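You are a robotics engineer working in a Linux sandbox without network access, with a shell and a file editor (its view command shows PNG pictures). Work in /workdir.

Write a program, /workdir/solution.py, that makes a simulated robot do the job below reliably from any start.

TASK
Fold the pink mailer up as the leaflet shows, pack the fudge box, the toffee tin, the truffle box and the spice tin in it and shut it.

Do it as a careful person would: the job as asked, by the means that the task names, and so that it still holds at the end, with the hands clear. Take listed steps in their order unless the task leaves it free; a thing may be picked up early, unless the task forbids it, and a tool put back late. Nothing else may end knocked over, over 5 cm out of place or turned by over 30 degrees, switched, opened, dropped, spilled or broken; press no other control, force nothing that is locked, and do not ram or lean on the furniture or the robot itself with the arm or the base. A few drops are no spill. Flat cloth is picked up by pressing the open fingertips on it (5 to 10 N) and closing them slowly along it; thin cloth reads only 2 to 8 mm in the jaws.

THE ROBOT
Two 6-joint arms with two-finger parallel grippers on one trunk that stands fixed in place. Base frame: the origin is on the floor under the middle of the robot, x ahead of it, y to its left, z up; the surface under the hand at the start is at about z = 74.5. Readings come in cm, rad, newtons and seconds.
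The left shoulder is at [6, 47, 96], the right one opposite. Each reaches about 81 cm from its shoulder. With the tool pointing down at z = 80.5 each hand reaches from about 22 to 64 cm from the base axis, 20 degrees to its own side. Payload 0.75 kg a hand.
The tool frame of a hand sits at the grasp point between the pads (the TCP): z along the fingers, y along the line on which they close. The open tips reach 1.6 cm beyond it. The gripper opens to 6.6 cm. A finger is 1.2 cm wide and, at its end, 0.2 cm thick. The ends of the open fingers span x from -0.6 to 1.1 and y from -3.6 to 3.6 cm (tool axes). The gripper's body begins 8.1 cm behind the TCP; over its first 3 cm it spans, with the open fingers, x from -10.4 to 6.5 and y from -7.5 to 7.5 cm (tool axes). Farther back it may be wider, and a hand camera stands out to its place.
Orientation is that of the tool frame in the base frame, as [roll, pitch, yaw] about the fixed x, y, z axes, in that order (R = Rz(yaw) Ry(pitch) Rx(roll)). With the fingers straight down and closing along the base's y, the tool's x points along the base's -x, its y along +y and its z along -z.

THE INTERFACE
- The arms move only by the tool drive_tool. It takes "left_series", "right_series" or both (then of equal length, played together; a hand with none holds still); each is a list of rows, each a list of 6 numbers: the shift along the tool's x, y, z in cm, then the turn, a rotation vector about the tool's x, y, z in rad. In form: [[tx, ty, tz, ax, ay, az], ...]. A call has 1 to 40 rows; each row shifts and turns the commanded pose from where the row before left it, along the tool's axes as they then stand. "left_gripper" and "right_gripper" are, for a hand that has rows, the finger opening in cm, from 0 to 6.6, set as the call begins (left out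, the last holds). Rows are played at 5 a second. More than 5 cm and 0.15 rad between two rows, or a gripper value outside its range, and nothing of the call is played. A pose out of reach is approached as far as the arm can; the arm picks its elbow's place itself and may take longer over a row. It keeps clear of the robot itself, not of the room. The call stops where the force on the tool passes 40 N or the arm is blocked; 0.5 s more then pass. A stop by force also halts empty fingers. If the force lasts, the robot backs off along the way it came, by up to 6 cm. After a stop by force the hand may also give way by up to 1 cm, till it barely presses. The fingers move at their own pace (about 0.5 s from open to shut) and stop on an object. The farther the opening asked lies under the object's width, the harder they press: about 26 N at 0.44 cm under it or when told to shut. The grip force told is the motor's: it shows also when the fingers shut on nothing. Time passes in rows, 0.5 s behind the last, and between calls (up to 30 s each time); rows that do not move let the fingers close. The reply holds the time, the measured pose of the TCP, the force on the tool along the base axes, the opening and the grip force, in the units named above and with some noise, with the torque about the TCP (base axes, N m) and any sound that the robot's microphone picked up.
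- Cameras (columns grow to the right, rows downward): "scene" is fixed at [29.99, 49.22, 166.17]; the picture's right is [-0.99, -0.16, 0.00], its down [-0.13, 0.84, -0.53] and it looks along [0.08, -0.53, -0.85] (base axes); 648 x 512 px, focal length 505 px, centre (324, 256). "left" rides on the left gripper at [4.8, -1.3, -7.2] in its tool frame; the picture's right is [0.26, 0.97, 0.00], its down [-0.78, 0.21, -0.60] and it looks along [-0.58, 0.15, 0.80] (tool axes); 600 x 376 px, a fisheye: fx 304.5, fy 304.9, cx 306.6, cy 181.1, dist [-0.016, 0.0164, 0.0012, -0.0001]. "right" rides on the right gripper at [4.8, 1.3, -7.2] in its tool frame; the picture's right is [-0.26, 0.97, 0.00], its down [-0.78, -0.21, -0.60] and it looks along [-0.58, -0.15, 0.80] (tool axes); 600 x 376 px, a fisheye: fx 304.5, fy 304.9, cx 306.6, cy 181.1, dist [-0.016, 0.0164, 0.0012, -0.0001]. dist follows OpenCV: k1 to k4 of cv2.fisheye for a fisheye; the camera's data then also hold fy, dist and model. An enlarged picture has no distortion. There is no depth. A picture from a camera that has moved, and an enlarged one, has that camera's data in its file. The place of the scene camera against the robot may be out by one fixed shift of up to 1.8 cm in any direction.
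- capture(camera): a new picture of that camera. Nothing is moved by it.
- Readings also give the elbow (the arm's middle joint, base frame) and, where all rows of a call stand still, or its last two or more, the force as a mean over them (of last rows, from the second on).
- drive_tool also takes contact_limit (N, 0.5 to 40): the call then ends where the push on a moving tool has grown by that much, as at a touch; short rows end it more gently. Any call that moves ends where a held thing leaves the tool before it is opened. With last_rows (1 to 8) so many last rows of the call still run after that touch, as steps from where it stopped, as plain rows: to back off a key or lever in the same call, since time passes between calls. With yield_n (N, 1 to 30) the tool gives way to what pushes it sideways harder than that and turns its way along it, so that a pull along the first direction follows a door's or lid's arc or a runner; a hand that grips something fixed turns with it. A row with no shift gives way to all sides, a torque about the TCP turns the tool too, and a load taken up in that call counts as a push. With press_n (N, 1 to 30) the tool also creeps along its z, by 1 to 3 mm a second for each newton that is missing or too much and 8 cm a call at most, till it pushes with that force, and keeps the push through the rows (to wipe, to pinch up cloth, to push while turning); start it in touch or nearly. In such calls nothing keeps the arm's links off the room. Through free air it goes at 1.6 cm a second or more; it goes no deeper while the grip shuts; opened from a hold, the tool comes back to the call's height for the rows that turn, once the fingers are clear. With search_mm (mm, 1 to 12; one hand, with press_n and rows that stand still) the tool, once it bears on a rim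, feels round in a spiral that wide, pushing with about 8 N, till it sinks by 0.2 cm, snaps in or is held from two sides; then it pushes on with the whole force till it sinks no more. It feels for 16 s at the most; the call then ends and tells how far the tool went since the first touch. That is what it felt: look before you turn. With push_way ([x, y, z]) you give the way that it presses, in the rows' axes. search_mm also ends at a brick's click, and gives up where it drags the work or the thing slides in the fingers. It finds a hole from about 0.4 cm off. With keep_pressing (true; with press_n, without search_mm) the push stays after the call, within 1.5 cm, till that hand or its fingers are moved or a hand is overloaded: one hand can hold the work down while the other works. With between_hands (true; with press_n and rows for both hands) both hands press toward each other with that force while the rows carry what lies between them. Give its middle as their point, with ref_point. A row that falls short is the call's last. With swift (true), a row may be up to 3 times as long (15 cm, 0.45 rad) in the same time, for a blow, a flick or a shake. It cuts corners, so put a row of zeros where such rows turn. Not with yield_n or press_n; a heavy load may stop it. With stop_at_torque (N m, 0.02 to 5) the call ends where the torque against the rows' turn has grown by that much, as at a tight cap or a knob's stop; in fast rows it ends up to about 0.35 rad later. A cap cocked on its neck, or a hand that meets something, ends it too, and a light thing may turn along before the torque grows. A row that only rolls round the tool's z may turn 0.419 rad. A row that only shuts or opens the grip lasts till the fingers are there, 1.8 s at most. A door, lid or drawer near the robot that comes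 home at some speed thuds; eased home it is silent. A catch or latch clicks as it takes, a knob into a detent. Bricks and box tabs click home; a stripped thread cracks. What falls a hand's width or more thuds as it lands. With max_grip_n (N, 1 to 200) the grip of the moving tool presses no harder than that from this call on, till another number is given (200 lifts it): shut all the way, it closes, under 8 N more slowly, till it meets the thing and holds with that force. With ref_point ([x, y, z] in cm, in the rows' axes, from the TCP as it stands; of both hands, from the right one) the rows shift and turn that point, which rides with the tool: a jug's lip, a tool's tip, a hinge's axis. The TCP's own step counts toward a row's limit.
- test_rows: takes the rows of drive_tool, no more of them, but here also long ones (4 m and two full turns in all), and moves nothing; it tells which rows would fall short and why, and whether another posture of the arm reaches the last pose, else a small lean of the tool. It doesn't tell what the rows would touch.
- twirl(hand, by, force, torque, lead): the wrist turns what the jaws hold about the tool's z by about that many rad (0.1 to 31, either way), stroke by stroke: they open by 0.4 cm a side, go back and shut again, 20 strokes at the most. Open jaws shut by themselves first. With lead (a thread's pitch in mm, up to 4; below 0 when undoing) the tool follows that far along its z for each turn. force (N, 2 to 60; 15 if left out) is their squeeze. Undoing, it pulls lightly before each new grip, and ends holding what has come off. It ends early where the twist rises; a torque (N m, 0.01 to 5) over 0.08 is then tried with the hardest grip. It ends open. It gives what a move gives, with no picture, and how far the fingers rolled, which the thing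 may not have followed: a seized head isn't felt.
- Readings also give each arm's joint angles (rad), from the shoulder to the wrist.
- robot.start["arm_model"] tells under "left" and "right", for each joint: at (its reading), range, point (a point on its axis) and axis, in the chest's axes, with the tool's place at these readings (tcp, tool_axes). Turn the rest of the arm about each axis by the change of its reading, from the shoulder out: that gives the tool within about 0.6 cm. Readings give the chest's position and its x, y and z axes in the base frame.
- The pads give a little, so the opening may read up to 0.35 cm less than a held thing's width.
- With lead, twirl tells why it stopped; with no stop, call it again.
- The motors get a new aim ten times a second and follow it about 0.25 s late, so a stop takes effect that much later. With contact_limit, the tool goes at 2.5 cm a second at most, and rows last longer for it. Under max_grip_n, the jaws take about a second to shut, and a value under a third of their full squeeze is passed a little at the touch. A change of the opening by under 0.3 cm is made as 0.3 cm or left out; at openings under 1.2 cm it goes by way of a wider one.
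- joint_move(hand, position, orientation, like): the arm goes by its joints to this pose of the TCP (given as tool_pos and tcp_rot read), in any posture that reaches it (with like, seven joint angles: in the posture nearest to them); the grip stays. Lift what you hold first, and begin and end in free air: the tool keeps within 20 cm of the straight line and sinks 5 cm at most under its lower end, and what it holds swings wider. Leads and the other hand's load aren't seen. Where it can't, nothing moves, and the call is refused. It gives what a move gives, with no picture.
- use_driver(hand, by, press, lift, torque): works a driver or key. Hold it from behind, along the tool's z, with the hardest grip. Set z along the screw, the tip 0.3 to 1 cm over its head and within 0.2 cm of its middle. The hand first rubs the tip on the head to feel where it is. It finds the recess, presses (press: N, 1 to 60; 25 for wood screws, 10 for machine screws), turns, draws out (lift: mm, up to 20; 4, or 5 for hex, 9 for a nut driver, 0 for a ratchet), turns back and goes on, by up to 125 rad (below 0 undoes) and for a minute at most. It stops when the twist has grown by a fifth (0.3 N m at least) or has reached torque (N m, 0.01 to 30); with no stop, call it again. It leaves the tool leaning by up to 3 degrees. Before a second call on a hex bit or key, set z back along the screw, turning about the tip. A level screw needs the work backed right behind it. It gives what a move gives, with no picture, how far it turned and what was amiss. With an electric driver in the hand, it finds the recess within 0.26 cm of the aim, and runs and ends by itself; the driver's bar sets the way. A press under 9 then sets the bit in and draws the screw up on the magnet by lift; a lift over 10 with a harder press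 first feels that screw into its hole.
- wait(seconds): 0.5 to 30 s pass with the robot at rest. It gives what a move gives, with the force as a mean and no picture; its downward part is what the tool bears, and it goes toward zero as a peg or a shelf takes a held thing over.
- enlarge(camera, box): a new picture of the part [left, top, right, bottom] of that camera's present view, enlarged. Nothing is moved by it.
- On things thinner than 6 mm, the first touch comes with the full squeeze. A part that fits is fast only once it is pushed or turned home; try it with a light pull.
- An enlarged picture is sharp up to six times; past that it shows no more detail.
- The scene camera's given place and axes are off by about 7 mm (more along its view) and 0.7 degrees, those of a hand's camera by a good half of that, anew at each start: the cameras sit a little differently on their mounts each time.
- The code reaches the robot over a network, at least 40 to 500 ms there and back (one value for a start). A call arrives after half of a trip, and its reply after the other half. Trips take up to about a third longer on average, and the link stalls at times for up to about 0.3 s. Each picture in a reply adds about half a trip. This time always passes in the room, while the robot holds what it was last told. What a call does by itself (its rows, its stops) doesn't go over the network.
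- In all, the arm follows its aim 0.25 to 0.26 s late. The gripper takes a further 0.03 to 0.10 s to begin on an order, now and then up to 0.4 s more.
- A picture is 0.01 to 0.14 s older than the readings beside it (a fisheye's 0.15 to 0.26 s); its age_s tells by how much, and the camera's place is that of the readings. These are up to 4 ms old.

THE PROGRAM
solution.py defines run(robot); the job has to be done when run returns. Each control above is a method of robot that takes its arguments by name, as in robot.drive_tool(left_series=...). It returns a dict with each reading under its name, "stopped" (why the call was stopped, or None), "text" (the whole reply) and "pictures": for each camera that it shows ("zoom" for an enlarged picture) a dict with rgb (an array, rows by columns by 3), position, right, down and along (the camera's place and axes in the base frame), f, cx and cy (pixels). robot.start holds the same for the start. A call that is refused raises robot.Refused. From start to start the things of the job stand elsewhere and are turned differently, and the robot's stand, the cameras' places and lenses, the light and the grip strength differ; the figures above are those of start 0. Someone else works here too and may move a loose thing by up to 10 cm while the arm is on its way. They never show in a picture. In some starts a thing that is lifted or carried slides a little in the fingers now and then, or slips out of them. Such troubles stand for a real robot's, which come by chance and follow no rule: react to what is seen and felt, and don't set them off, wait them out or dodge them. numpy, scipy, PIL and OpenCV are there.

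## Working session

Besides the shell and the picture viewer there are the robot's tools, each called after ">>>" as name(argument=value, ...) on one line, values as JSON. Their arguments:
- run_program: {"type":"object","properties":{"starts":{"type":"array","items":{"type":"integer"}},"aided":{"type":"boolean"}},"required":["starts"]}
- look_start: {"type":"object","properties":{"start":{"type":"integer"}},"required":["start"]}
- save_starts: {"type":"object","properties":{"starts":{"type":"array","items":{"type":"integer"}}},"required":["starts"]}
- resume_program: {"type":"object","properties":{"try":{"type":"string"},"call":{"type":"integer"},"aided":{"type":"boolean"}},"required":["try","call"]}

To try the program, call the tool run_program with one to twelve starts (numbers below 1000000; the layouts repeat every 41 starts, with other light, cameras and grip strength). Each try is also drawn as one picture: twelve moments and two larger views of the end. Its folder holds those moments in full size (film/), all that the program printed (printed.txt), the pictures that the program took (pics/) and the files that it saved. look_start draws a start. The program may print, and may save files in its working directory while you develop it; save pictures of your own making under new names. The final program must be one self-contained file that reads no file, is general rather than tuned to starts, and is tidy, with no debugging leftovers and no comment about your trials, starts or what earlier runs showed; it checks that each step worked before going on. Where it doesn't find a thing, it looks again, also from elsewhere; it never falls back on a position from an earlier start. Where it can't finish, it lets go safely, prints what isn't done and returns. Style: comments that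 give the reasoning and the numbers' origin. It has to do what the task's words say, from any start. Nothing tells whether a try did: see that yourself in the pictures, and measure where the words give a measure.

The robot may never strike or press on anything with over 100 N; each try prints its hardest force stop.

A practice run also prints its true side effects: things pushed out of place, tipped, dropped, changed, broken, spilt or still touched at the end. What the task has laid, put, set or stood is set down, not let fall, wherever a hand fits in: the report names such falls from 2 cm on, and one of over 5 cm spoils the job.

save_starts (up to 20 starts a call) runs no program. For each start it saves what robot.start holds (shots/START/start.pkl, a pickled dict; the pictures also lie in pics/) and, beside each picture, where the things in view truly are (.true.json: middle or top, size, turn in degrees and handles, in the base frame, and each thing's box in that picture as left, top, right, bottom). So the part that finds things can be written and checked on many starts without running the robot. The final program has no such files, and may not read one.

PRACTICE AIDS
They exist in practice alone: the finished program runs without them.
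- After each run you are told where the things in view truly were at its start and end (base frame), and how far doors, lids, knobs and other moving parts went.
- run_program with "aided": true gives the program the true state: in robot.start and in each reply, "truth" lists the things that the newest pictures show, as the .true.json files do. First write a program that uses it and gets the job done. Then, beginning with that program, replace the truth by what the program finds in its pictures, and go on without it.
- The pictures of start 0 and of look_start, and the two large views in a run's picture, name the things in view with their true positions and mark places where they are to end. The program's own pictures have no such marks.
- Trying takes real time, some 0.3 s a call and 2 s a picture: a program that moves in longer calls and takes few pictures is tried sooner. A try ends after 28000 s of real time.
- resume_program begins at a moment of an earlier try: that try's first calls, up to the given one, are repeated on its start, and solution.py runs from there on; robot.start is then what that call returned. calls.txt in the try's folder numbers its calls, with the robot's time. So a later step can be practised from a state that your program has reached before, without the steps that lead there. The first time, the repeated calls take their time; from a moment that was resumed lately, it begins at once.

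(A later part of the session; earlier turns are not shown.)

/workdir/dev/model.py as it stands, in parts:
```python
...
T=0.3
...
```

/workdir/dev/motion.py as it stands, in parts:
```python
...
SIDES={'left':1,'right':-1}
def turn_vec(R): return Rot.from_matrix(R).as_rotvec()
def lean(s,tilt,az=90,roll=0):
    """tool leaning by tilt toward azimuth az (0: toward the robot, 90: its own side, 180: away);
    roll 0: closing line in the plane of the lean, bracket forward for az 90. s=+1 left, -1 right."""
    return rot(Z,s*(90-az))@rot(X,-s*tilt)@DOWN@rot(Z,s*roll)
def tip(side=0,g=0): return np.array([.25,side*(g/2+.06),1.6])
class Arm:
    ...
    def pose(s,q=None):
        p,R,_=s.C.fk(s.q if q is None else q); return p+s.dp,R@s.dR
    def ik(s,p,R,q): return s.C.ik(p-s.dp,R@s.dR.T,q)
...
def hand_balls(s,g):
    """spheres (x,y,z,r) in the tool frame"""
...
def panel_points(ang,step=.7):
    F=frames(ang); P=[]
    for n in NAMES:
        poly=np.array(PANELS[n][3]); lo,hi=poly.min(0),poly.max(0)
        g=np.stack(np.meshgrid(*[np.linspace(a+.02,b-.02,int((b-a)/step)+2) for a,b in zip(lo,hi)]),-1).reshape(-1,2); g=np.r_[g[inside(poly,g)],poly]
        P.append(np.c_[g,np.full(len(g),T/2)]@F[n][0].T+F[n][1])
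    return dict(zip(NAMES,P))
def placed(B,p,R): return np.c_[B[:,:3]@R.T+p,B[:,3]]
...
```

View /workdir/pics/a.png

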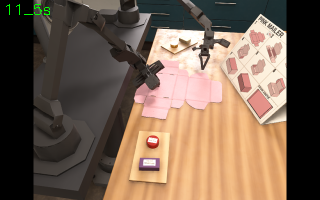

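```bash
cd /workdir; cat > dev/plan.py <<'E'
from motion import *
from scipy.spatial import cKDTree
ST=pickle.load(open('/workdir/shots/0/start.pkl','rb')); ARM={h:Arm(h,ST) for h in SIDES}
def reach(h,P,R,t,places=((27,-7),(27,7),(34,-5),(34,5))):
    """worst margin (rad) to joint limits and the straight wrist"""
    a=ARM[h]; m=9;qs=[]
    for x,y in places:
        p=np.array([x,y,74.5])+P-R@t; q=a.q
        p0,R0=a.pose(); w=turn_vec(R0.T@R)
        for f in(.25,.5,.75,1): q,e=a.C.ik(p0+(p-p0)*f,R0@Rot.from_rotvec(w*f).as_matrix(),q)
        m=min(m,np.minimum(q-a.C.range[:,0],a.C.range[:,1]-q).min(),abs(q[4])-.1,-e if e>.05 else 9); qs.append(q)
    return m,qs
def cloud(angs,skip=('base',)):
    return cKDTree(np.vstack([p for a in angs for n,p in panel_points(a).items() if n not in skip]))
def clear(s,P,R,t,g,tree,x0=33,first=0):
    B=placed(hand_balls(s,g),P-R@t,R); far=hand_balls(s,g)[:,2]<-2.5
    c=(tree.query(B[:,:3])[0]-B[:,3]-.15)[hand_balls(s,g)[:,2]<1.6-first].min()
    slab=(np.hypot(np.maximum(B[:,0]+x0-18.3,0),np.maximum(B[:,2]-6.9,0))-B[:,3]).min()
    return c,slab,(B[far,2]-B[far,3]).min()
E
python3 - <<'E'
import sys; sys.path.insert(0,'dev')
from plan import *
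import itertools
tree=cloud([dict(BW=a,LID=l) for a in range(30,111,8) for l in (0,8)])
out=[]
for g,u,v,tilt,az,roll in itertools.product((0,6.6),(-4,-2.5),(-5,-1),(15,25,35),(0,30,60,90),(-90,-60,-30,0,30,60,90,180)):
    R=lean(-1,tilt,az,roll)
    if g and abs(R[2,1])>.05: continue
    P=np.array([u,v,.3]); c=clear(-1,P,R,tip(),g,tree,27,2)
    if min(c)>.5:
        m,_=reach('right',P,R,tip())
        if m>.15: out.append((min(c),g,u,v,tilt,az,roll,np.round(c,1),round(m,2)))
for o in sorted(out,key=lambda o:-o[0])[:14]: print(o[1:])
print([o[1:] for o in sorted(out,key=lambda o:-o[0]) if o[1]][:4])
E
```

```text
[]
```

```bash
cd /workdir; ls; ls dev tools runs; wc -l dev/*.py
```

```text
dev
pics
runs
shots
solution.py
start0
tools
dev:
__pycache__
cal33.pkl
cal35.pkl
grip.pkl
lib.py
model.py
motion.py
plan.py

runs:
002_start1
003_start0
004_start7
005_start7
006_start5
007_start5
008_start5
009_start5
010_start3
010_start5
011_start5

tools:
mont.py
ut.py
  107 dev/lib.py
  104 dev/model.py
   89 dev/motion.py
   19 dev/plan.py
  319 total
```

```bash
cd /workdir; cat dev/lib.py dev/model.py
```

```text
import numpy as np, json, os, time, cv2, pickle
from scipy.spatial.transform import Rotation as Rot
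np.set_printoptions(precision=2,suppress=True,linewidth=160)
def unit(v):
    v=np.asarray(v,float); return v/np.linalg.norm(v)
def axes(z,x=None,y=None):
    z=unit(z)
    if x is not None:
        x=unit(np.asarray(x,float)-z*np.dot(x,z)); y=np.cross(z,x)
    else:
        y=unit(np.asarray(y,float)-z*np.dot(y,z)); x=np.cross(y,z)
    return np.c_[x,y,z]
def rot(axis,deg): return Rot.from_rotvec(unit(axis)*np.radians(deg)).as_matrix()
def project(c,P):
    q=(np.atleast_2d(P)-np.array(c['position']))@np.array([c['right'],c['down'],c['along']]).T
    if c.get('model')=='fisheye':
        r=np.hypot(q[:,0],q[:,1]); th=np.arctan2(r,q[:,2]); k=c['dist']
        s=th*(1+k[0]*th**2+k[1]*th**4+k[2]*th**6+k[3]*th**8)/np.maximum(r,1e-9)
        return np.c_[c['cx']+c['f']*q[:,0]*s,c['cy']+c['fy']*q[:,1]*s]
    return np.c_[c['cx']+c['f']*q[:,0]/q[:,2],c['cy']+c['f']*q[:,1]/q[:,2]]
class Bot:
    def __init__(s,robot):
        s.robot=robot; s.r=robot.start; s.cmd={h:s.pose(h) for h in('left','right')}
        s.scene=robot.start['pictures'].get('scene') or s.cap('scene')
    def pose(s,h): return np.array(s.r[h+'_tool_pos']),Rot.from_euler('xyz',s.r[h+'_tcp_rot']).as_matrix()
    def force(s,h): return np.array(s.r.get(h+'_mean force',s.r[h+'_wrist_force']))
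    def cap(s,c):
        r=s.robot.capture(camera=c); s.truth=r.get('truth'); return r['pictures'][c]
    def zoom(s,P,rad):
        p=project(s.scene,P)[0]; w=rad*s.scene['f']/np.linalg.norm(np.array(P)-s.scene['position'])
        b=[max(0,p[0]-w*1.26),max(0,p[1]-w),min(648,p[0]+w*1.26),min(512,p[1]+w)]
        r=s.robot.enlarge(camera='scene',box=[int(x) for x in b]); s.truth=r.get('truth'); return r['pictures']['zoom']
    def drive(s,paths,grip={},step=3.,turn=.12,hold=1,**kw):
        """paths: hand -> list of (p,R) way points, the same number for each hand"""
        poses={h:[] for h in paths}; n=len(next(iter(paths.values())))
        last=dict(s.cmd)
        for i in range(n):
            k=1
            for h in paths:
                p,R=paths[h][i]; p0,R0=last[h]
                k=max(k,int(np.ceil(max(np.linalg.norm(p-p0)/step,np.linalg.norm(Rot.from_matrix(R0.T@R).as_rotvec())/turn)-1e-6)))
            for h in paths:
                p,R=paths[h][i]; p=np.array(p,float); p0,R0=last[h]; w=Rot.from_matrix(R0.T@R).as_rotvec()
                poses[h]+=[(p0+(p-p0)*j/k,R0@Rot.from_rotvec(w*j/k).as_matrix()) for j in range(1,k+1)]
                last[h]=(p,R)
        for h in paths: poses[h]+=[poses[h][-1]]*hold
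        N=len(poses[h])
        for a in range(0,N,40):
            args=dict(kw)
            for h in paths:
                rows=[]; p0,R0=s.cmd[h]
                for p,R in poses[h][a:a+40]:
                    rows.append([float(x) for x in np.r_[R0.T@(p-p0),Rot.from_matrix(R0.T@R).as_rotvec()]]); p0,R0=p,R
                args[h+'_series']=rows
                if h in grip: args[h+'_gripper']=grip[h]
            s.r=s.robot.drive_tool(**args); s.truth=s.r.get('truth')
            if 'sound' in s.r['text'] or 'hear' in s.r['text']: print('   SOUND',[l for l in s.r['text'].split('\n') if 'sound' in l or 'hear' in l])
            if s.r['stopped']:
                import re
                m=re.search(r'row (\d+)',s.r['stopped']); i=a+int(m.group(1))-1 if m else min(N,a+40)-1
                if 'changed by as much' not in s.r['stopped']: print('   STOP',s.r['stopped'])
                for h in paths:
                    i=min(i,N-1); p,R=poses[h][i]; p0=poses[h][i-1][0] if i>a else s.cmd[h][0]
                    d=p-p0
                    if np.linalg.norm(d)>1e-6:
                        d=unit(d); p=p+d*np.dot(s.pose(h)[0]-p,d)
                    s.cmd[h]=(p,R)
                return False
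            for h in paths: s.cmd[h]=poses[h][min(N,a+40)-1]
        return True
    def go(s,h,p=None,R=None,grip=None,**kw):
        p=s.cmd[h][0] if p is None else np.array(p,float); R=s.cmd[h][1] if R is None else R
        return s.drive({h:[(p,R)]},{} if grip is None else {h:grip},**kw)
    def by(s,h,d,**kw): return s.go(h,s.cmd[h][0]+np.array(d,float),**kw)
    def show(s,h,tag=''):
        p,R=s.pose(h); print(f"{tag} t={s.r['clock']} {h} p={p} err={p-s.cmd[h][0]} rerr={np.degrees(Rot.from_matrix(R@s.cmd[h][1].T).as_rotvec())} F={s.force(h)} open={s.r[h+'_opening']}")
    def angles(s):
        o=[]
        for t in s.truth or []:
            if t['name']=='pink mailer': o.append(f"[{t['centre']} yaw {t['yaw']} tilt {t['tilt']}]")
            elif 'now' in t and abs(t['now'])>.5: o.append(''.join(w[0] for w in t['name'].split()[2:]).upper()+f"={t['now']}")
        return ' '.join(o)
def mailer(truth):
    t=[t for t in truth if t['name']=='pink mailer'][0]
    return np.array([t['centre'][0],t['centre'][1],74.5]),rot([0,0,1],t['yaw']+90)
TIP=np.array([0.25,0,1.6])
DOWN=np.diag([-1.,1,-1])
X,Y,Z=np.eye(3)
class Chain:
    def __init__(s,m,chest):
        s.q0=np.array(m['at']); s.pt=np.array(m['point'])+chest; s.ax=np.array(m['axis']); s.tcp=np.array(m['tcp'])+chest
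        u,_,vt=np.linalg.svd(np.array(m['tool_axes']).T); s.R0=u@vt; s.use=[0,1,3,4,5,6]; s.range=np.array(m['range'])[s.use]
    def fk(s,q):
        R=np.eye(3); t=np.zeros(3); P=[];A=[]
        for k,j in enumerate(s.use):
            P.append(R@s.pt[j]+t); A.append(R@unit(s.ax[j]))
            Q=Rot.from_rotvec(unit(s.ax[j])*(q[k]-s.q0[j])).as_matrix()
            t=t+R@(s.pt[j]-Q@s.pt[j]); R=R@Q
        p=R@s.tcp+t; A=np.array(A); P=np.array(P)
        return p,R@s.R0,np.r_[np.cross(A,p-P).T,A.T]
    def ik(s,p,R,q):
        q=np.array(q,float)
        for i in range(40):
            p1,R1,J=s.fk(q); e=np.r_[p-p1,20*Rot.from_matrix(R@R1.T).as_rotvec()]; J[3:]*=20
            if np.abs(e).max()<1e-3: break
            d=np.linalg.solve(J.T@J+.05*np.eye(6),J.T@e); q=np.clip(q+d/max(1,np.abs(d).max()/.4),s.range[:,0],s.range[:,1])
        return q,np.linalg.norm(e)
from lib import *
from scipy.ndimage import map_coordinates
T=0.3
def mirror(poly): return [(u,-v) for u,v in poly[::-1]]
def both(half): return half+mirror(half)
EAR=[(6.0,9.0),(11.27,9.0),(11.09,11.77),(9.69,14.23),(6.4,14.23),(6.0,13.83)]
LEFT={ # name: parent, hinge point (u,v), outward direction (u,v), outline, hinge edges omitted by rule
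 'OW':('base',(0,9.3),(0,1),[(-5.65,9.3),(5.65,9.3),(5.82,9.9),(5.82,15.1),(-5.82,15.1),(-5.82,9.9)]),
 'WT':('OW',(0,15.1),(0,1),[(-5.4,15.1),(5.4,15.1),(5.37,15.8),(-5.37,15.8)]),
 'IW':('WT',(0,15.8),(0,1),[(-5.37,15.8),(5.37,15.8),(5.08,21.35),(4.0,21.35),(2.0,21.35),(-2.0,21.35),(-4.0,21.35),(-5.08,21.35)]),
 'BE':('BW',(0,9.0),(0,1),EAR),
 'FE':('FW',(0,9.0),(0,1),[(-u,v) for u,v in EAR[::-1]]),
 'WG':('LID',(0,8.15),(0,1),[(11.75,8.15),(21.75,8.15),(20.08,13.05),(16.4,13.05),(15.0,12.25),(13.8,11.4),(12.9,10.57),(12.25,9.75),(11.85,8.93)]),
}
PANELS={'base':(None,None,None,both([(5.65,9.3),(-5.65,9.3)])),
 'FW':('base',(-5.65,0),(-1,0),both([(-5.65,9.0),(-11.48,9.0),(-11.48,1.05),(-10.74,.74),(-10.43,.01)])),
 'BW':('base',(5.65,0),(1,0),both([(11.5,9.0),(5.65,9.0)])),
 'LID':('BW',(11.5,0),(1,0),both([(22.42,8.15),(11.5,8.15)])),
 'TF':('LID',(22.42,0),(1,0),both([(27.65,5.6),(27.48,6.4),(27.0,7.1),(26.3,7.57),(25.5,7.73),(22.42,7.73)]))}
for side,sg in(('L',1),('R',-1)):
    for n,(par,hp,d,poly) in LEFT.items():
        PANELS[side+n]=(side+par if par in LEFT else par,(hp[0],sg*hp[1]),(d[0],sg*d[1]),poly if sg>0 else mirror(poly))
SLOTS=[[(a*1.8,b*8.42),(a*4.16,b*8.42),(a*4.16,b*8.89),(a*1.8,b*8.89)] for a in(1,-1) for b in(1,-1)]
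NAMES=list(PANELS)
def inside(poly,pts):
    poly=np.asarray(poly); a=poly[None]; b=np.roll(poly,-1,0)[None]; x=pts[:,:1]; y=pts[:,1:2]
    with np.errstate(divide='ignore',invalid='ignore'):
        hit=((a[...,1]>y)!=(b[...,1]>y))&(x<a[...,0]+(y-a[...,1])*(b[...,0]-a[...,0])/(b[...,1]-a[...,1]))
    return hit.sum(1)%2==1
def frames(ang):
    F={'base':(np.eye(3),np.zeros(3))}
    for n in NAMES[1:]:
        par,hp,d,_=PANELS[n]; Q=rot([d[1],-d[0],0],ang.get(n,0.)); h=np.array([hp[0],hp[1],T/2]); R,t=F[par]
        F[n]=(R@Q,t+R@(h-Q@h))
    return F
def edge_samples(step=.35):
    S=[]
    for k,n in enumerate(NAMES):
        polys=[(PANELS[n][3],1)]+([(s,-1) for s in SLOTS] if n=='base' else [])
        for poly,sg in polys:
            p=np.array(poly,float); q=np.roll(p,-1,0); sg*=np.sign((p[:,0]*q[:,1]-p[:,1]*q[:,0]).sum())
            for a,b in zip(p,q):
                L=np.linalg.norm(b-a); t=(b-a)/L; o=sg*np.array([t[1],-t[0]])
                if L<.4: continue
                m=max(1,int(L/step))
                for s in (np.arange(m)+.5)/m:
                    x=a+(b-a)*s
                    if n[1:]=='IW' and abs(x[1])>21.3 and 1.9<abs(x[0])<4.1: continue
                    hinge=any(inside(PANELS[j][3],(x+.05*o)[None])[0] for j in NAMES if j!=n)
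                    if not hinge: S.append([k,*x,*t,*o])
    return np.array(S)
EDGE=edge_samples()
def edges3d(ang,eye,F=None,sel=None):
    """outline of the face that each panel shows to the eye: points, tangents, outward directions"""
    F=F or frames(ang); E=EDGE if sel is None else EDGE[sel]; k=E[:,0].astype(int)
    R=np.array([F[n][0] for n in NAMES]); t=np.array([F[n][1] for n in NAMES])
    h=np.einsum('ki,ki->k',eye-t,R[:,:,2])
    loc=np.c_[E[:,1:3],np.where(h>T/2,T,0)[k]]
    P=np.einsum('nij,nj->ni',R[k],loc)+t[k]
    return P,np.einsum('nij,nj->ni',R[k][:,:,:2],E[:,3:5]),np.einsum('nij,nj->ni',R[k][:,:,:2],E[:,5:7])
def hits(F,eye,P):
    """for each panel, the share of the way from the eye to each point at which the ray meets it (inf if not)"""
    out=np.full((len(NAMES),len(P)),np.inf)
    for k,n in enumerate(NAMES):
        R,t=F[n]; e=(eye-t)@R; q=(P-t)@R; w=T if e[2]>T/2 else 0
        with np.errstate(divide='ignore',invalid='ignore'): s=(w-e[2])/(q[:,2]-e[2])
        x=e[:2]+s[:,None]*(q[:,:2]-e[:2]); ok=(s>0)&inside(PANELS[n][3],np.nan_to_num(x))
        out[k,ok]=s[ok]
    return out
def moved(c,R,t):
    """the camera c as seen in a frame whose pose in the base frame is R, t"""
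    c=dict(c); c['position']=R.T@(np.array(c['position'])-t)
    for a in('right','down','along'): c[a]=R.T@np.array(c[a])
    return c
def nudged(c,x,about):
    c=dict(c); Q=Rot.from_rotvec(x[3:6]).as_matrix(); c['position']=about+Q@(c['position']-about)+x[:3]
    for a in('right','down','along'): c[a]=Q@c[a]
    return c
def pinkness(rgb,sigma=.8):
    a=np.log(cv2.GaussianBlur(rgb.astype(np.float32),(0,0),sigma)+25); return a[...,0]+a[...,2]-2*a[...,1],a.mean(2)
def draw(c,ang,im=None,col=(0,255,0),sc=1):
    im=cv2.resize(c['rgb'][:,:,::-1],None,fx=sc,fy=sc) if im is None else im
    F=frames(ang); P,_,_=edges3d(ang,c['position'],F); H=hits(F,c['position'],P); H[EDGE[:,0].astype(int),np.arange(len(P))]=np.inf
    for p in project(c,P[H.min(0)>.995]): cv2.circle(im,(int(p[0]*sc*4-2),int(p[1]*sc*4-2)),3,col,-1,shift=2)
    return im
def fit_flat(c,about,ranges=(40,30,20,12,8,5,3,3),ang={}):
    m,lum=pinkness(c['rgb']); Hh,Ww=m.shape; x=np.zeros(6); c0=c
    for r in ranges:
        c=nudged(c0,x,about); P,Tn,On=edges3d(ang,c['position']); p=project(c,P)
        t=project(c,P+.05*Tn)-p; n=np.c_[t[:,1],-t[:,0]]; n/=np.linalg.norm(n,axis=1)[:,None]; n*=np.sign(((project(c,P+.05*On)-p)*n).sum(1))[:,None]
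        ok=(p[:,0]>3)&(p[:,0]<Ww-3)&(p[:,1]>3)&(p[:,1]<Hh-3)
        if r>8: ok&=(hits(frames(ang),c['position'],P+On*.6).min(0)==np.inf)
        s=np.arange(-r-2,r+2.1,.5); Q=p[ok,None]+s[None,:,None]*n[ok,None]-.5
        v=map_coordinates(m,[Q[...,1],Q[...,0]],order=1,mode='nearest'); l=map_coordinates(lum,[Q[...,1],Q[...,0]],order=1,mode='nearest')
        g=(v[:,:-4]-v[:,4:])*(np.minimum(l[:,:-4],np.roll(l,-6,1)[:,4:])>4.5)*(v[:,:-4]>.05); s=s[2:-2]
        k=(g*np.exp(-.5*(s/r)**2)).argmax(1); i=np.arange(len(k)); w=np.clip(g[i,k]/.1,0,1)*(g[i,k]>.03)
        kk=np.clip(k,1,len(s)-2); a,b_,d=g[i,kk-1],g[i,kk],g[i,kk+1]; off=s[kk]+.25*np.clip((a-d)/np.minimum(a-2*b_+d,-1e-6),-1,1)
        J=np.stack([((project(nudged(c0,x+1e-4*e,about),P[ok])-p[ok])*n[ok]).sum(1)/1e-4 for e in np.eye(6)],1)
        pr=np.diag(1/np.array([.7,.7,.7,.07,.07,.07])**2); dx=np.zeros(6); sg=max(.5,r/5)
        for it in range(6):
            res=off-J@dx; ww=w/(1+(res/(sg*(3 if it<2 else 1)))**2)/sg**2/6
            dx=np.linalg.solve(J.T@(J*ww[:,None])+pr,J.T@(ww*off)-pr@x)
        x=x+dx
    return nudged(c0,x,about),x,int(((np.abs(res)<1)&(w>0)).sum()),np.median(np.abs(res[w>0]))
```

```bash
cd /workdir; cat dev/motion.py dev/plan.py solution.py tools/mont.py
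```

```text
from model import *
import re
SIDES={'left':1,'right':-1}
def turn_vec(R): return Rot.from_matrix(R).as_rotvec()
def lean(s,tilt,az=90,roll=0):
    """tool leaning by tilt toward azimuth az (0: toward the robot, 90: its own side, 180: away);
    roll 0: closing line in the plane of the lean, bracket forward for az 90. s=+1 left, -1 right."""
    return rot(Z,s*(90-az))@rot(X,-s*tilt)@DOWN@rot(Z,s*roll)
def tip(side=0,g=0): return np.array([.25,side*(g/2+.06),1.6])
class Arm:
    def __init__(s,name,r):
        s.name=name; s.s=SIDES[name]; s.C=Chain(r['arm_model'][name],np.array(r['chest position']))
        s.lo=np.array([-3,-8,-13,-4,-2,-3])*1e-3; s.hi=np.array([4,30,4,5,8,5])*1e-3
        s.read(r); s.sync(); s.dp=np.zeros(3); s.dR=np.eye(3); s.g=6.6
    def read(s,r):
        s.p=np.array(r[s.name+'_tool_pos']); s.R=Rot.from_euler('xyz',r[s.name+'_tcp_rot']).as_matrix()
        s.q=s.C.ik(s.p,s.R,np.array(r[s.name+'_joint angles'])[s.C.use])[0]; s.open=r[s.name+'_opening']
        s.F=np.array(r.get(s.name+'_mean force',r[s.name+'_wrist_force']))
    def sync(s): s.qc=s.q.copy(); s.qd=s.q.copy(); s.cmd=s.C.fk(s.q)[:2]
    def pose(s,q=None):
        p,R,_=s.C.fk(s.q if q is None else q); return p+s.dp,R@s.dR
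    def ik(s,p,R,q): return s.C.ik(p-s.dp,R@s.dR.T,q)
class Rig:
    def __init__(s,robot):
        s.robot=robot; s.r=robot.start; s.A={h:Arm(h,s.r if 'arm_model' in s.r else {**s.r,'arm_model':pickle.load(open('/workdir/shots/0/start.pkl','rb'))['arm_model']}) for h in SIDES}
        s.scene=robot.start['pictures'].get('scene') or s.cap('scene'); s.sounds=[]
    cap=Bot.cap; zoom=Bot.zoom; angles=Bot.angles
    def move(s,paths,grip={},step=3.,turn=.11,free=True,hold=1,learn=None,**kw):
        poses={h:[] for h in paths}; last={h:s.A[h].pose(s.A[h].q if free else s.A[h].qd) for h in paths}
        n=len(next(iter(paths.values()))); steps=np.broadcast_to(step,n)
        for i in range(n):
            k=max(int(np.ceil(max(np.linalg.norm(paths[h][i][0]-last[h][0])/steps[i],np.linalg.norm(turn_vec(last[h][1].T@paths[h][i][1]))/turn,1e-3))) for h in paths)
            for h in paths:
                p,R=paths[h][i]; p0,R0=last[h]; w=turn_vec(R0.T@R)
                poses[h]+=[(p0+(p-p0)*j/k,R0@Rot.from_rotvec(w*j/k).as_matrix()) for j in range(1,k+1)]; last[h]=(p,R)
        plan={}
        for h in paths:
            a=s.A[h]; q=a.q if free else a.qd; o=a.qc-q; L=[]; run=np.zeros(6)
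            for p,R in poses[h]:
                q2,e=a.ik(p,R,q)
                if e>.05 or (np.minimum(q2-a.C.range[:,0],a.C.range[:,1]-q2)<.04).any(): raise RuntimeError(f'{h} cannot reach {p} e={e:.2f} q={q2}')
                d=q2-q; o=np.clip(o+12*d,-a.hi,-a.lo); run=np.where(run*d>0,run+d,d); q=q2; L.append((q,q+o))
            plan[h]=(L+[L[-1]]*hold,run)
        seq={h:[] for h in paths}; prev={h:s.A[h].cmd for h in paths}
        for i in range(len(plan[h][0])):
            tgt={h:s.A[h].C.fk(plan[h][0][i][1])[:2] for h in paths}
            k=max(int(max(np.linalg.norm(tgt[h][0]-prev[h][0])/4.9,np.linalg.norm(turn_vec(prev[h][1].T@tgt[h][1]))/.148))+1 for h in paths)
            for h in paths:
                (p0,R0),(p,R)=prev[h],tgt[h]; w=turn_vec(R0.T@R)
                for j in range(1,k+1):
                    pj,Rj=p0+(p-p0)*j/k,R0@Rot.from_rotvec(w*j/k).as_matrix(); pp,Rp=prev[h]
                    seq[h].append(([float(x) for x in np.r_[Rp.T@(pj-pp),turn_vec(Rp.T@Rj)]],(pj,Rj),plan[h][0][i])); prev[h]=(pj,Rj)
        N=len(seq[h])
        for a0 in range(0,N,40):
            args=dict(kw)
            for h in paths:
                args[h+'_series']=[x[0] for x in seq[h][a0:a0+40]]
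                if h in grip: args[h+'_gripper']=s.A[h].g=grip[h]
            s.r=s.robot.drive_tool(**args)
            for a in s.A.values(): a.read(s.r)
            extra=[l for l in s.r['text'].split('\n') if not re.match(r'(clock|left_|right_|chest|left joints|right joints)',l)]
            if extra: print('   NOTE',s.r['clock'],extra)
            for h in paths: a=s.A[h]; _,a.cmd,(a.qd,a.qc)=seq[h][min(N,a0+40)-1]
            if s.r['stopped']:
                for h in paths: s.A[h].sync()
                return False
        if free if learn is None else learn:
            for h in paths:
                a=s.A[h]; e=a.q-a.qc; run=plan[h][1]
                a.lo=np.where(run>.02,a.lo+.5*np.clip(e-a.lo,-.01,.01),a.lo); a.hi=np.where(run<-.02,a.hi+.5*np.clip(e-a.hi,-.01,.01),a.hi); a.hi=np.maximum(a.hi,a.lo)
        return True
def hand_balls(s,g):
    """spheres (x,y,z,r) in the tool frame"""
    B=[]
    for sg in(1,-1):
        for d,xs,y,r in((1.2,(.2,),.35,.45),(2.4,(-.45,.6),.7,.55),(3.6,(-.9,.8),1.0,.7),(5,(-1.4,1.0),1.35,.9),(6.8,(-2,0,1.6),1.7,1.05),(8.3,(-1,1),1.7,1.1)):
            B+=[(x,sg*(g/2+y),1.6-d,r) for x in xs]
    B+=[(x,y,-8.7,1.6) for x in(-.8,.8) for y in np.linspace(-6.4,6.4,7)]
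    B+=[(-9.3,y,-11.3,2.3) for y in(-.8,.8)]+[(-7.6,0,-12.7,2.5),(-4.5,0,-12.2,1.6),(5.3,-1.3*s,-8,1.5),(3.3,-s,-9,1.2),(0,0,-12,3.3),(0,0,-16,3.3),(0,0,-20,3.6)]
    return np.array(B)
def panel_points(ang,step=.7):
    F=frames(ang); P=[]
    for n in NAMES:
        poly=np.array(PANELS[n][3]); lo,hi=poly.min(0),poly.max(0)
        g=np.stack(np.meshgrid(*[np.linspace(a+.02,b-.02,int((b-a)/step)+2) for a,b in zip(lo,hi)]),-1).reshape(-1,2); g=np.r_[g[inside(poly,g)],poly]
        P.append(np.c_[g,np.full(len(g),T/2)]@F[n][0].T+F[n][1])
    return dict(zip(NAMES,P))
def placed(B,p,R): return np.c_[B[:,:3]@R.T+p,B[:,3]]
def gap(B,P,r=0): return (np.linalg.norm(B[:,None,:3]-P[None,:,:3],axis=2)-B[:,3:]-r).min(1)
from motion import *
from scipy.spatial import cKDTree
ST=pickle.load(open('/workdir/shots/0/start.pkl','rb')); ARM={h:Arm(h,ST) for h in SIDES}
def reach(h,P,R,t,places=((27,-7),(27,7),(34,-5),(34,5))):
    """worst margin (rad) to joint limits and the straight wrist"""
    a=ARM[h]; m=9;qs=[]
    for x,y in places:
        p=np.array([x,y,74.5])+P-R@t; q=a.q
        p0,R0=a.pose(); w=turn_vec(R0.T@R)
        for f in(.25,.5,.75,1): q,e=a.C.ik(p0+(p-p0)*f,R0@Rot.from_rotvec(w*f).as_matrix(),q)
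        m=min(m,np.minimum(q-a.C.range[:,0],a.C.range[:,1]-q).min(),abs(q[4])-.1,-e if e>.05 else 9); qs.append(q)
    return m,qs
def cloud(angs,skip=('base',)):
    return cKDTree(np.vstack([p for a in angs for n,p in panel_points(a).items() if n not in skip]))
def clear(s,P,R,t,g,tree,x0=33,first=0):
    B=placed(hand_balls(s,g),P-R@t,R); far=hand_balls(s,g)[:,2]<-2.5
    c=(tree.query(B[:,:3])[0]-B[:,3]-.15)[hand_balls(s,g)[:,2]<1.6-first].min()
    slab=(np.hypot(np.maximum(B[:,0]+x0-18.3,0),np.maximum(B[:,2]-6.9,0))-B[:,3]).min()
    return c,slab,(B[far,2]-B[far,3]).min()
import sys; sys.path.insert(0,'/workdir/dev')
from motion import *
def run(robot):
    b=Rig(robot); O,M=mailer(robot.start['truth']); L,Rt=b.A['left'],b.A['right']
    W=lambda u,v,w:O+M@np.array([u,v,w])
    def at(P,R,t): return (W(*P)-M@R@t,M@R)
    def where(a,t): p,R=a.pose(); return M.T@(p+R@t-O)
    def look(tag,t,cam='left'):
        b.cap(cam); print(tag,b.r['clock'],where(L,t),L.F,b.angles())
    Rh=lean(-1,30,35); Rl=lean(1,35); t=tip(1,6.6)
    b.move({'right':[at((-1.5,-3,5),Rh,tip())],'left':[at((18,14,5),Rl,t)]},{'right':0,'left':6.6})
    print(where(Rt,tip()),where(L,t))
    b.move({'right':[at((-1.5,-3,1.5),Rh,tip())],'left':[at((18,14,1.5),Rl,t)]},step=.7)
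    print(where(Rt,tip()),where(L,t))
    b.move({'right':[at((-1.5,-3,-1.2),Rh,tip())],'left':[at((18,14,-.4),Rl,t)]},step=.5,learn=False)
    print(where(Rt,tip()),Rt.F); look('down',t); z=where(L,t)[2]
    b.move({'left':[at((18,12.4,z-.25),Rl,t)]},step=.3,free=False); look('in',t)
    for P in ((18,12.1,z+1),(18,11.6,z+2),(18,10.9,z+3),(18,14,z+2.5),(18,14,z+.5),(18,11.5,z+.5),(17.5,11.5,z+3),(16,11.5,z+6),(14,11.5,z+9)):
        b.move({'left':[at(P,Rl,t)]},step=.4,free=False); look(str(P),t)
import sys, cv2, numpy as np, glob, os
# usage: mont.py run cols scale patterns...   (run: 'last' or number)
run=sys.argv[1]; cols=int(sys.argv[2]); sc=float(sys.argv[3])
ds=sorted(glob.glob('/workdir/runs/*'))
d=ds[-1] if run=='last' else [x for x in ds if os.path.basename(x).startswith(run)][-1]
fs=[]
for p in sys.argv[4:]: fs+=sorted(glob.glob(f'{d}/pics/{p}*.png')) or sorted(glob.glob(f'{d}/{p}*.png'))
ims=[]
for f in fs:
    a=cv2.imread(f); a=cv2.resize(a,None,fx=sc,fy=sc,interpolation=cv2.INTER_AREA if sc<1 else cv2.INTER_CUBIC)
    cv2.putText(a,os.path.basename(f)[:-4],(3,14),0,.5,(0,255,0),1); ims.append(a)
rows=[]
for k in range(0,len(ims),cols):
    r=ims[k:k+cols]; h=max(a.shape[0] for a in r)
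    rows.append(np.hstack([np.pad(a,((0,h-a.shape[0]),(0,0),(0,0))) for a in r]))
w=max(r.shape[1] for r in rows)
cv2.imwrite('/workdir/pics/a.png',np.vstack([np.pad(r,((0,0),(0,w-r.shape[1]),(0,0))) for r in rows]))
print(d,len(ims))
```

View /workdir/start0/pics/000_scene.png

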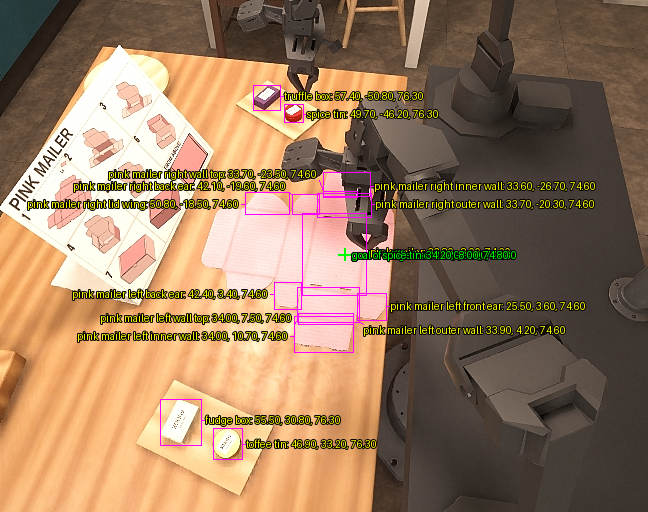

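```bash
cd /workdir; cat runs/011_start5/printed.txt | head -50; cat shots/5/pics/000_scene.true.json | python3 -c "
import json,sys
d=json.load(sys.stdin)
for t in (d if isinstance(d,list) else d.get('things',d)): print(t)
" | cut -c1-600; ls pics
```

```text
[-1.44 -3.06  5.1 ] [18.1  14.07  5.02]
[-1.4  -3.    1.63] [17.87 13.76  1.51]
Traceback (most recent call last):
  File "solution.py", line 15, in run
    b.move({'right':[at((-1.5,-3,-1.2),Rh,tip())],'left':[at((18,14,-.4),Rl,t)]},step=.5,learn=False)
    ~~~~~~^^^^^^^^^^^^^^^^^^^^^^^^^^^^^^^^^^^^^^^^^^^^^^^^^^^^^^^^^^^^^^^^^^^^^^^^^^^^^^^^^^^^^^^^^^^
  File "/workdir/dev/motion.py", line 41, in move
    if e>.05 or (np.minimum(q2-a.C.range[:,0],a.C.range[:,1]-q2)<.04).any(): raise RuntimeError(f'{h} cannot reach {p} e={e:.2f} q={q2}')
                                                                             ^^^^^^^^^^^^^^^^^^^^^^^^^^^^^^^^^^^^^^^^^^^^^^^^^^^^^^^^^^^^
RuntimeError: right cannot reach [31.27 -5.96 77.04] e=0.00 q=[ 1.13  0.57  1.92 -0.97  0.34  3.02]
{'name': 'pink mailer', 'centre': [33.4, -2.4, 74.6], 'size': [18.6, 11.3, 0.3], 'yaw': -93.0, 'tilt': 0, 'foot_top_z': [74.5, 74.8], 'box': [290, 185, 369, 255]}
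{'name': 'fudge box', 'centre': [41.5, 40.4, 76.3], 'size': [6.2, 4.0, 2.0], 'yaw': 143.0, 'tilt': 0, 'foot_top_z': [75.3, 77.3], 'box': [372, 92, 403, 113]}
{'name': 'pink mailer inside', 'top': [33.8, -2.4, 74.8], 'size': [14.2, 8.6], 'yaw': -93.0}
{'name': 'toffee tin', 'centre': [35.6, 33.6, 76.3], 'size': [4.6, 4.6, 2.0], 'yaw': 132.0, 'tilt': 0, 'foot_top_z': [75.3, 77.3], 'box': [351, 106, 371, 124]}
{'name': 'truffle box', 'centre': [34.4, -45.9, 76.3], 'size': [6.6, 3.6, 2.1], 'yaw': 6.0, 'tilt': 0, 'foot_top_z': [75.3, 77.4], 'box': [270, 404, 323, 438]}
{'name': 'spice tin', 'centre': [34.0, -36.9, 76.3], 'size': [4.6, 4.6, 2.0], 'yaw': -5.0, 'tilt': 0, 'foot_top_z': [75.3, 77.3], 'box': [289, 346, 322, 381]}
{'name': 'pink mailer left outer wall', 'centre': [34.2, 9.8, 74.6], 'moves': 'turns', 'axis': [1.0, -0.06, 0.0], 'pivot': [34.0, 6.9, 74.6], 'now': -0.0, 'shut_open': [90.0, 0.0], 'box': [312, 169, 373, 191]}
{'name': 'pink mailer left wall top', 'centre': [34.4, 13.1, 74.6], 'moves': 'turns', 'axis': [1.0, -0.06, 0.0], 'pivot': [34.3, 12.7, 74.6], 'now': 0.0, 'shut_open': [90.0, 0.0], 'box': [320, 167, 372, 174]}
{'name': 'pink mailer left inner wall', 'centre': [34.6, 16.2, 74.6], 'handles': [[34.7, 18.3, 74.6]], 'moves': 'turns', 'axis': [1.0, -0.06, 0.0], 'pivot': [34.4, 13.4, 74.6], 'now': 0.0, 'shut_open': [90.0, 0.0], 'box': [321, 152, 374, 173]}
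{'name': 'pink mailer left front ear', 'centre': [25.7, 9.6, 74.6], 'handles': [[26.2, 11.5, 74.6]], 'moves': 'turns', 'axis': [1.0, -0.06, 0.0], 'pivot': [25.4, 7.1, 74.6], 'now': -0.0, 'shut_open': [90.0, 0.0], 'box': [285, 169, 316, 186]}
{'name': 'pink mailer left back ear', 'centre': [42.5, 8.6, 74.6], 'handles': [[42.3, 10.5, 74.6]], 'moves': 'turns', 'axis': [1.0, -0.06, 0.0], 'pivot': [42.6, 6.1, 74.6], 'now': 0.0, 'shut_open': [90.0, 0.0], 'box': [370, 177, 397, 195]}
{'name': 'pink mailer right inner wall', 'centre': [32.3, -21.0, 74.6], 'handles': [[32.2, -23.1, 74.6]], 'moves': 'turns', 'axis': [-1.0, 0.06, 0.0], 'pivot': [32.5, -18.2, 74.6], 'now': 0.0, 'shut_open': [90.0, 0.0], 'box': [276, 272, 346, 307]}
{'name': 'pink mailer right wall top', 'centre': [32.5, -17.8, 74.6], 'moves': 'turns', 'axis': [-1.0, 0.06, 0.0], 'pivot': [32.5, -17.5, 74.6], 'now': 0.0, 'shut_open': [90.0, 0.0], 'box': [283, 270, 347, 281]}
{'name': 'pink mailer front wall', 'centre': [24.9, -1.9, 74.6], 'moves': 'turns', 'axis': [0.06, 1.0, 0.0], 'pivot': [27.8, -2.0, 74.6], 'now': 0.0, 'shut_open': [90.0, 0.0], 'box': [259, 183, 312, 246]}
{'name': 'pink mailer back wall', 'centre': [42.0, -2.9, 74.6], 'moves': 'turns', 'axis': [-0.06, -1.0, 0.0], 'pivot': [39.1, -2.7, 74.6], 'now': -0.0, 'shut_open': [90.0, 0.0], 'box': [354, 192, 398, 259]}
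{'name': 'pink mailer right outer wall', 'centre': [32.7, -14.6, 74.6], 'moves': 'turns', 'axis': [-1.0, 0.06, 0.0], 'pivot': [32.9, -11.7, 74.6], 'now': -0.0, 'shut_open': [90.0, 0.0], 'box': [282, 247, 354, 279]}
a.png
flat.png
m0.png
m12.png
m18.png
m6.png
```

```bash
cd /workdir/dev; cat > /tmp/a.py <<'E'
from plan import *
print(ARM['right'].C.range.T, ARM['left'].C.range.T)
tree=cloud([{'BW':a,'LID':8} for a in (60,75,90,104)])
res=[]
for u,v in((-3.5,-6.5),(-3.5,-4)):
  for tilt in(25,35,42):
    for az in(45,60,75,90):
      for roll in(0,90,180,-90):
        R=lean(-1,tilt,az,roll); P=np.array([u,v,.3]); c=clear(-1,P,R,tip(),0,tree,x0=27,first=1.5)
        if c[0]>.3 and c[2]>.5:
            m,qs=reach('right',P,R,tip()); res.append((u,v,tilt,az,roll,*np.round(c,1),round(m,2)))
for r in res: print(*r)
E
PYTHONPATH=. python3 /tmp/a.py
```

```text
Traceback (most recent call last):
  File "/tmp/a.py", line 1, in <module>
    from plan import *
  File "/workdir/dev/plan.py", line 1, in <module>
    from motion import *
  File "/workdir/dev/motion.py", line 1, in <module>
    from model import *
  File "/workdir/dev/model.py", line 1, in <module>
    from lib import *
  File "/workdir/dev/lib.py", line 1, in <module>
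    import numpy as np, json, os, time, cv2, pickle
ModuleNotFoundError: No module named 'cv2'
```

```bash
cd /workdir/dev; echo $PYTHONPATH; cat > /workdir/tools/py <<'E'
#!/bin/bash
cd /workdir; PYTHONPATH=/workdir/dev:$PYTHONPATH python3 "$@"
E
chmod +x /workdir/tools/py; /workdir/tools/py /tmp/a.py
```

```text
[[-3.05 -1.82  0.03 -3.05 -1.83 -3.05]
 [ 3.05  1.22  3.11  3.05  2.2   3.05]] [[-3.05 -1.82  0.03 -3.05 -1.83 -3.05]
 [ 3.05  1.22  3.11  3.05  2.2   3.05]]
-3.5 -6.5 25 45 0 1.3 -1.6 3.4 -6.19
-3.5 -6.5 25 45 180 1.4 -1.6 3.4 0.05
-3.5 -6.5 25 45 -90 1.4 -1.2 3.2 -38.5
-3.5 -6.5 25 60 180 1.5 -1.6 3.4 -0.07
-3.5 -6.5 25 60 -90 0.6 -1.2 3.2 -11.58
-3.5 -6.5 25 75 180 1.3 -0.0 3.4 -6.31
-3.5 -6.5 35 45 0 1.1 -1.6 2.7 -26.03
-3.5 -6.5 35 45 180 1.1 -1.6 2.7 0.12
-3.5 -6.5 35 45 -90 1.1 -2.3 2.5 -38.03
-3.5 -6.5 35 60 0 1.2 -1.6 2.7 -7.21
-3.5 -6.5 35 60 180 1.1 -1.6 2.7 -0.07
-3.5 -6.5 35 60 -90 1.1 -2.3 2.5 -4.05
-3.5 -6.5 35 75 180 1.2 -0.3 2.7 -19.06
-3.5 -6.5 35 90 180 0.7 1.2 2.7 0.07
-3.5 -6.5 42 45 0 0.8 -1.6 2.1 -29.95
-3.5 -6.5 42 45 90 1.1 -1.5 2.6 0.09
-3.5 -6.5 42 45 180 0.8 -1.6 2.1 0.21
-3.5 -6.5 42 45 -90 0.8 -2.5 1.2 -15.13
-3.5 -6.5 42 60 0 0.9 -1.6 2.1 -3.52
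-3.5 -6.5 42 60 90 0.9 -1.5 2.6 0.01
-3.5 -6.5 42 60 180 0.9 -1.6 2.1 -5.72
-3.5 -6.5 42 60 -90 0.9 -2.5 1.2 -13.33
-3.5 -6.5 42 75 0 0.9 -0.1 2.1 0.15
-3.5 -6.5 42 75 90 0.5 -0.9 2.6 0.04
-3.5 -6.5 42 75 180 0.9 -0.4 2.1 -8.31
-3.5 -6.5 42 75 -90 0.9 -1.9 1.2 0.16
-3.5 -6.5 42 90 180 0.9 0.2 2.1 0.25
-3.5 -4 25 45 180 1.4 -1.6 3.4 0.1
-3.5 -4 25 45 -90 1.4 -1.2 3.2 -33.18
-3.5 -4 25 60 180 1.5 -1.6 3.4 -0.05
-3.5 -4 25 60 -90 0.6 -1.2 3.2 -21.04
-3.5 -4 25 75 180 1.3 -0.0 3.4 0.01
-3.5 -4 35 45 0 1.1 -1.6 2.7 -23.18
-3.5 -4 35 45 180 1.0 -1.6 2.7 0.11
-3.5 -4 35 45 -90 1.0 -2.3 2.5 -34.48
-3.5 -4 35 60 180 1.1 -1.6 2.7 -0.03
-3.5 -4 35 60 -90 1.1 -2.3 2.5 -31.03
-3.5 -4 35 75 180 1.3 -0.3 2.7 -16.68
-3.5 -4 42 45 0 0.8 -1.6 2.1 -28.26
-3.5 -4 42 45 90 1.0 -1.5 2.6 0.18
-3.5 -4 42 45 180 0.8 -1.6 2.1 0.19
-3.5 -4 42 45 -90 0.8 -2.5 1.2 -16.65
-3.5 -4 42 60 0 0.6 -1.6 2.1 -4.93
-3.5 -4 42 60 90 0.9 -1.5 2.6 -0.65
-3.5 -4 42 60 180 0.8 -1.6 2.1 -4.29
-3.5 -4 42 60 -90 0.8 -2.5 1.2 -7.16
-3.5 -4 42 75 180 1.1 -0.4 2.1 -10.44
-3.5 -4 42 75 -90 0.3 -1.9 1.2 0.1
-3.5 -4 42 90 180 0.6 0.2 2.1 0.21
```

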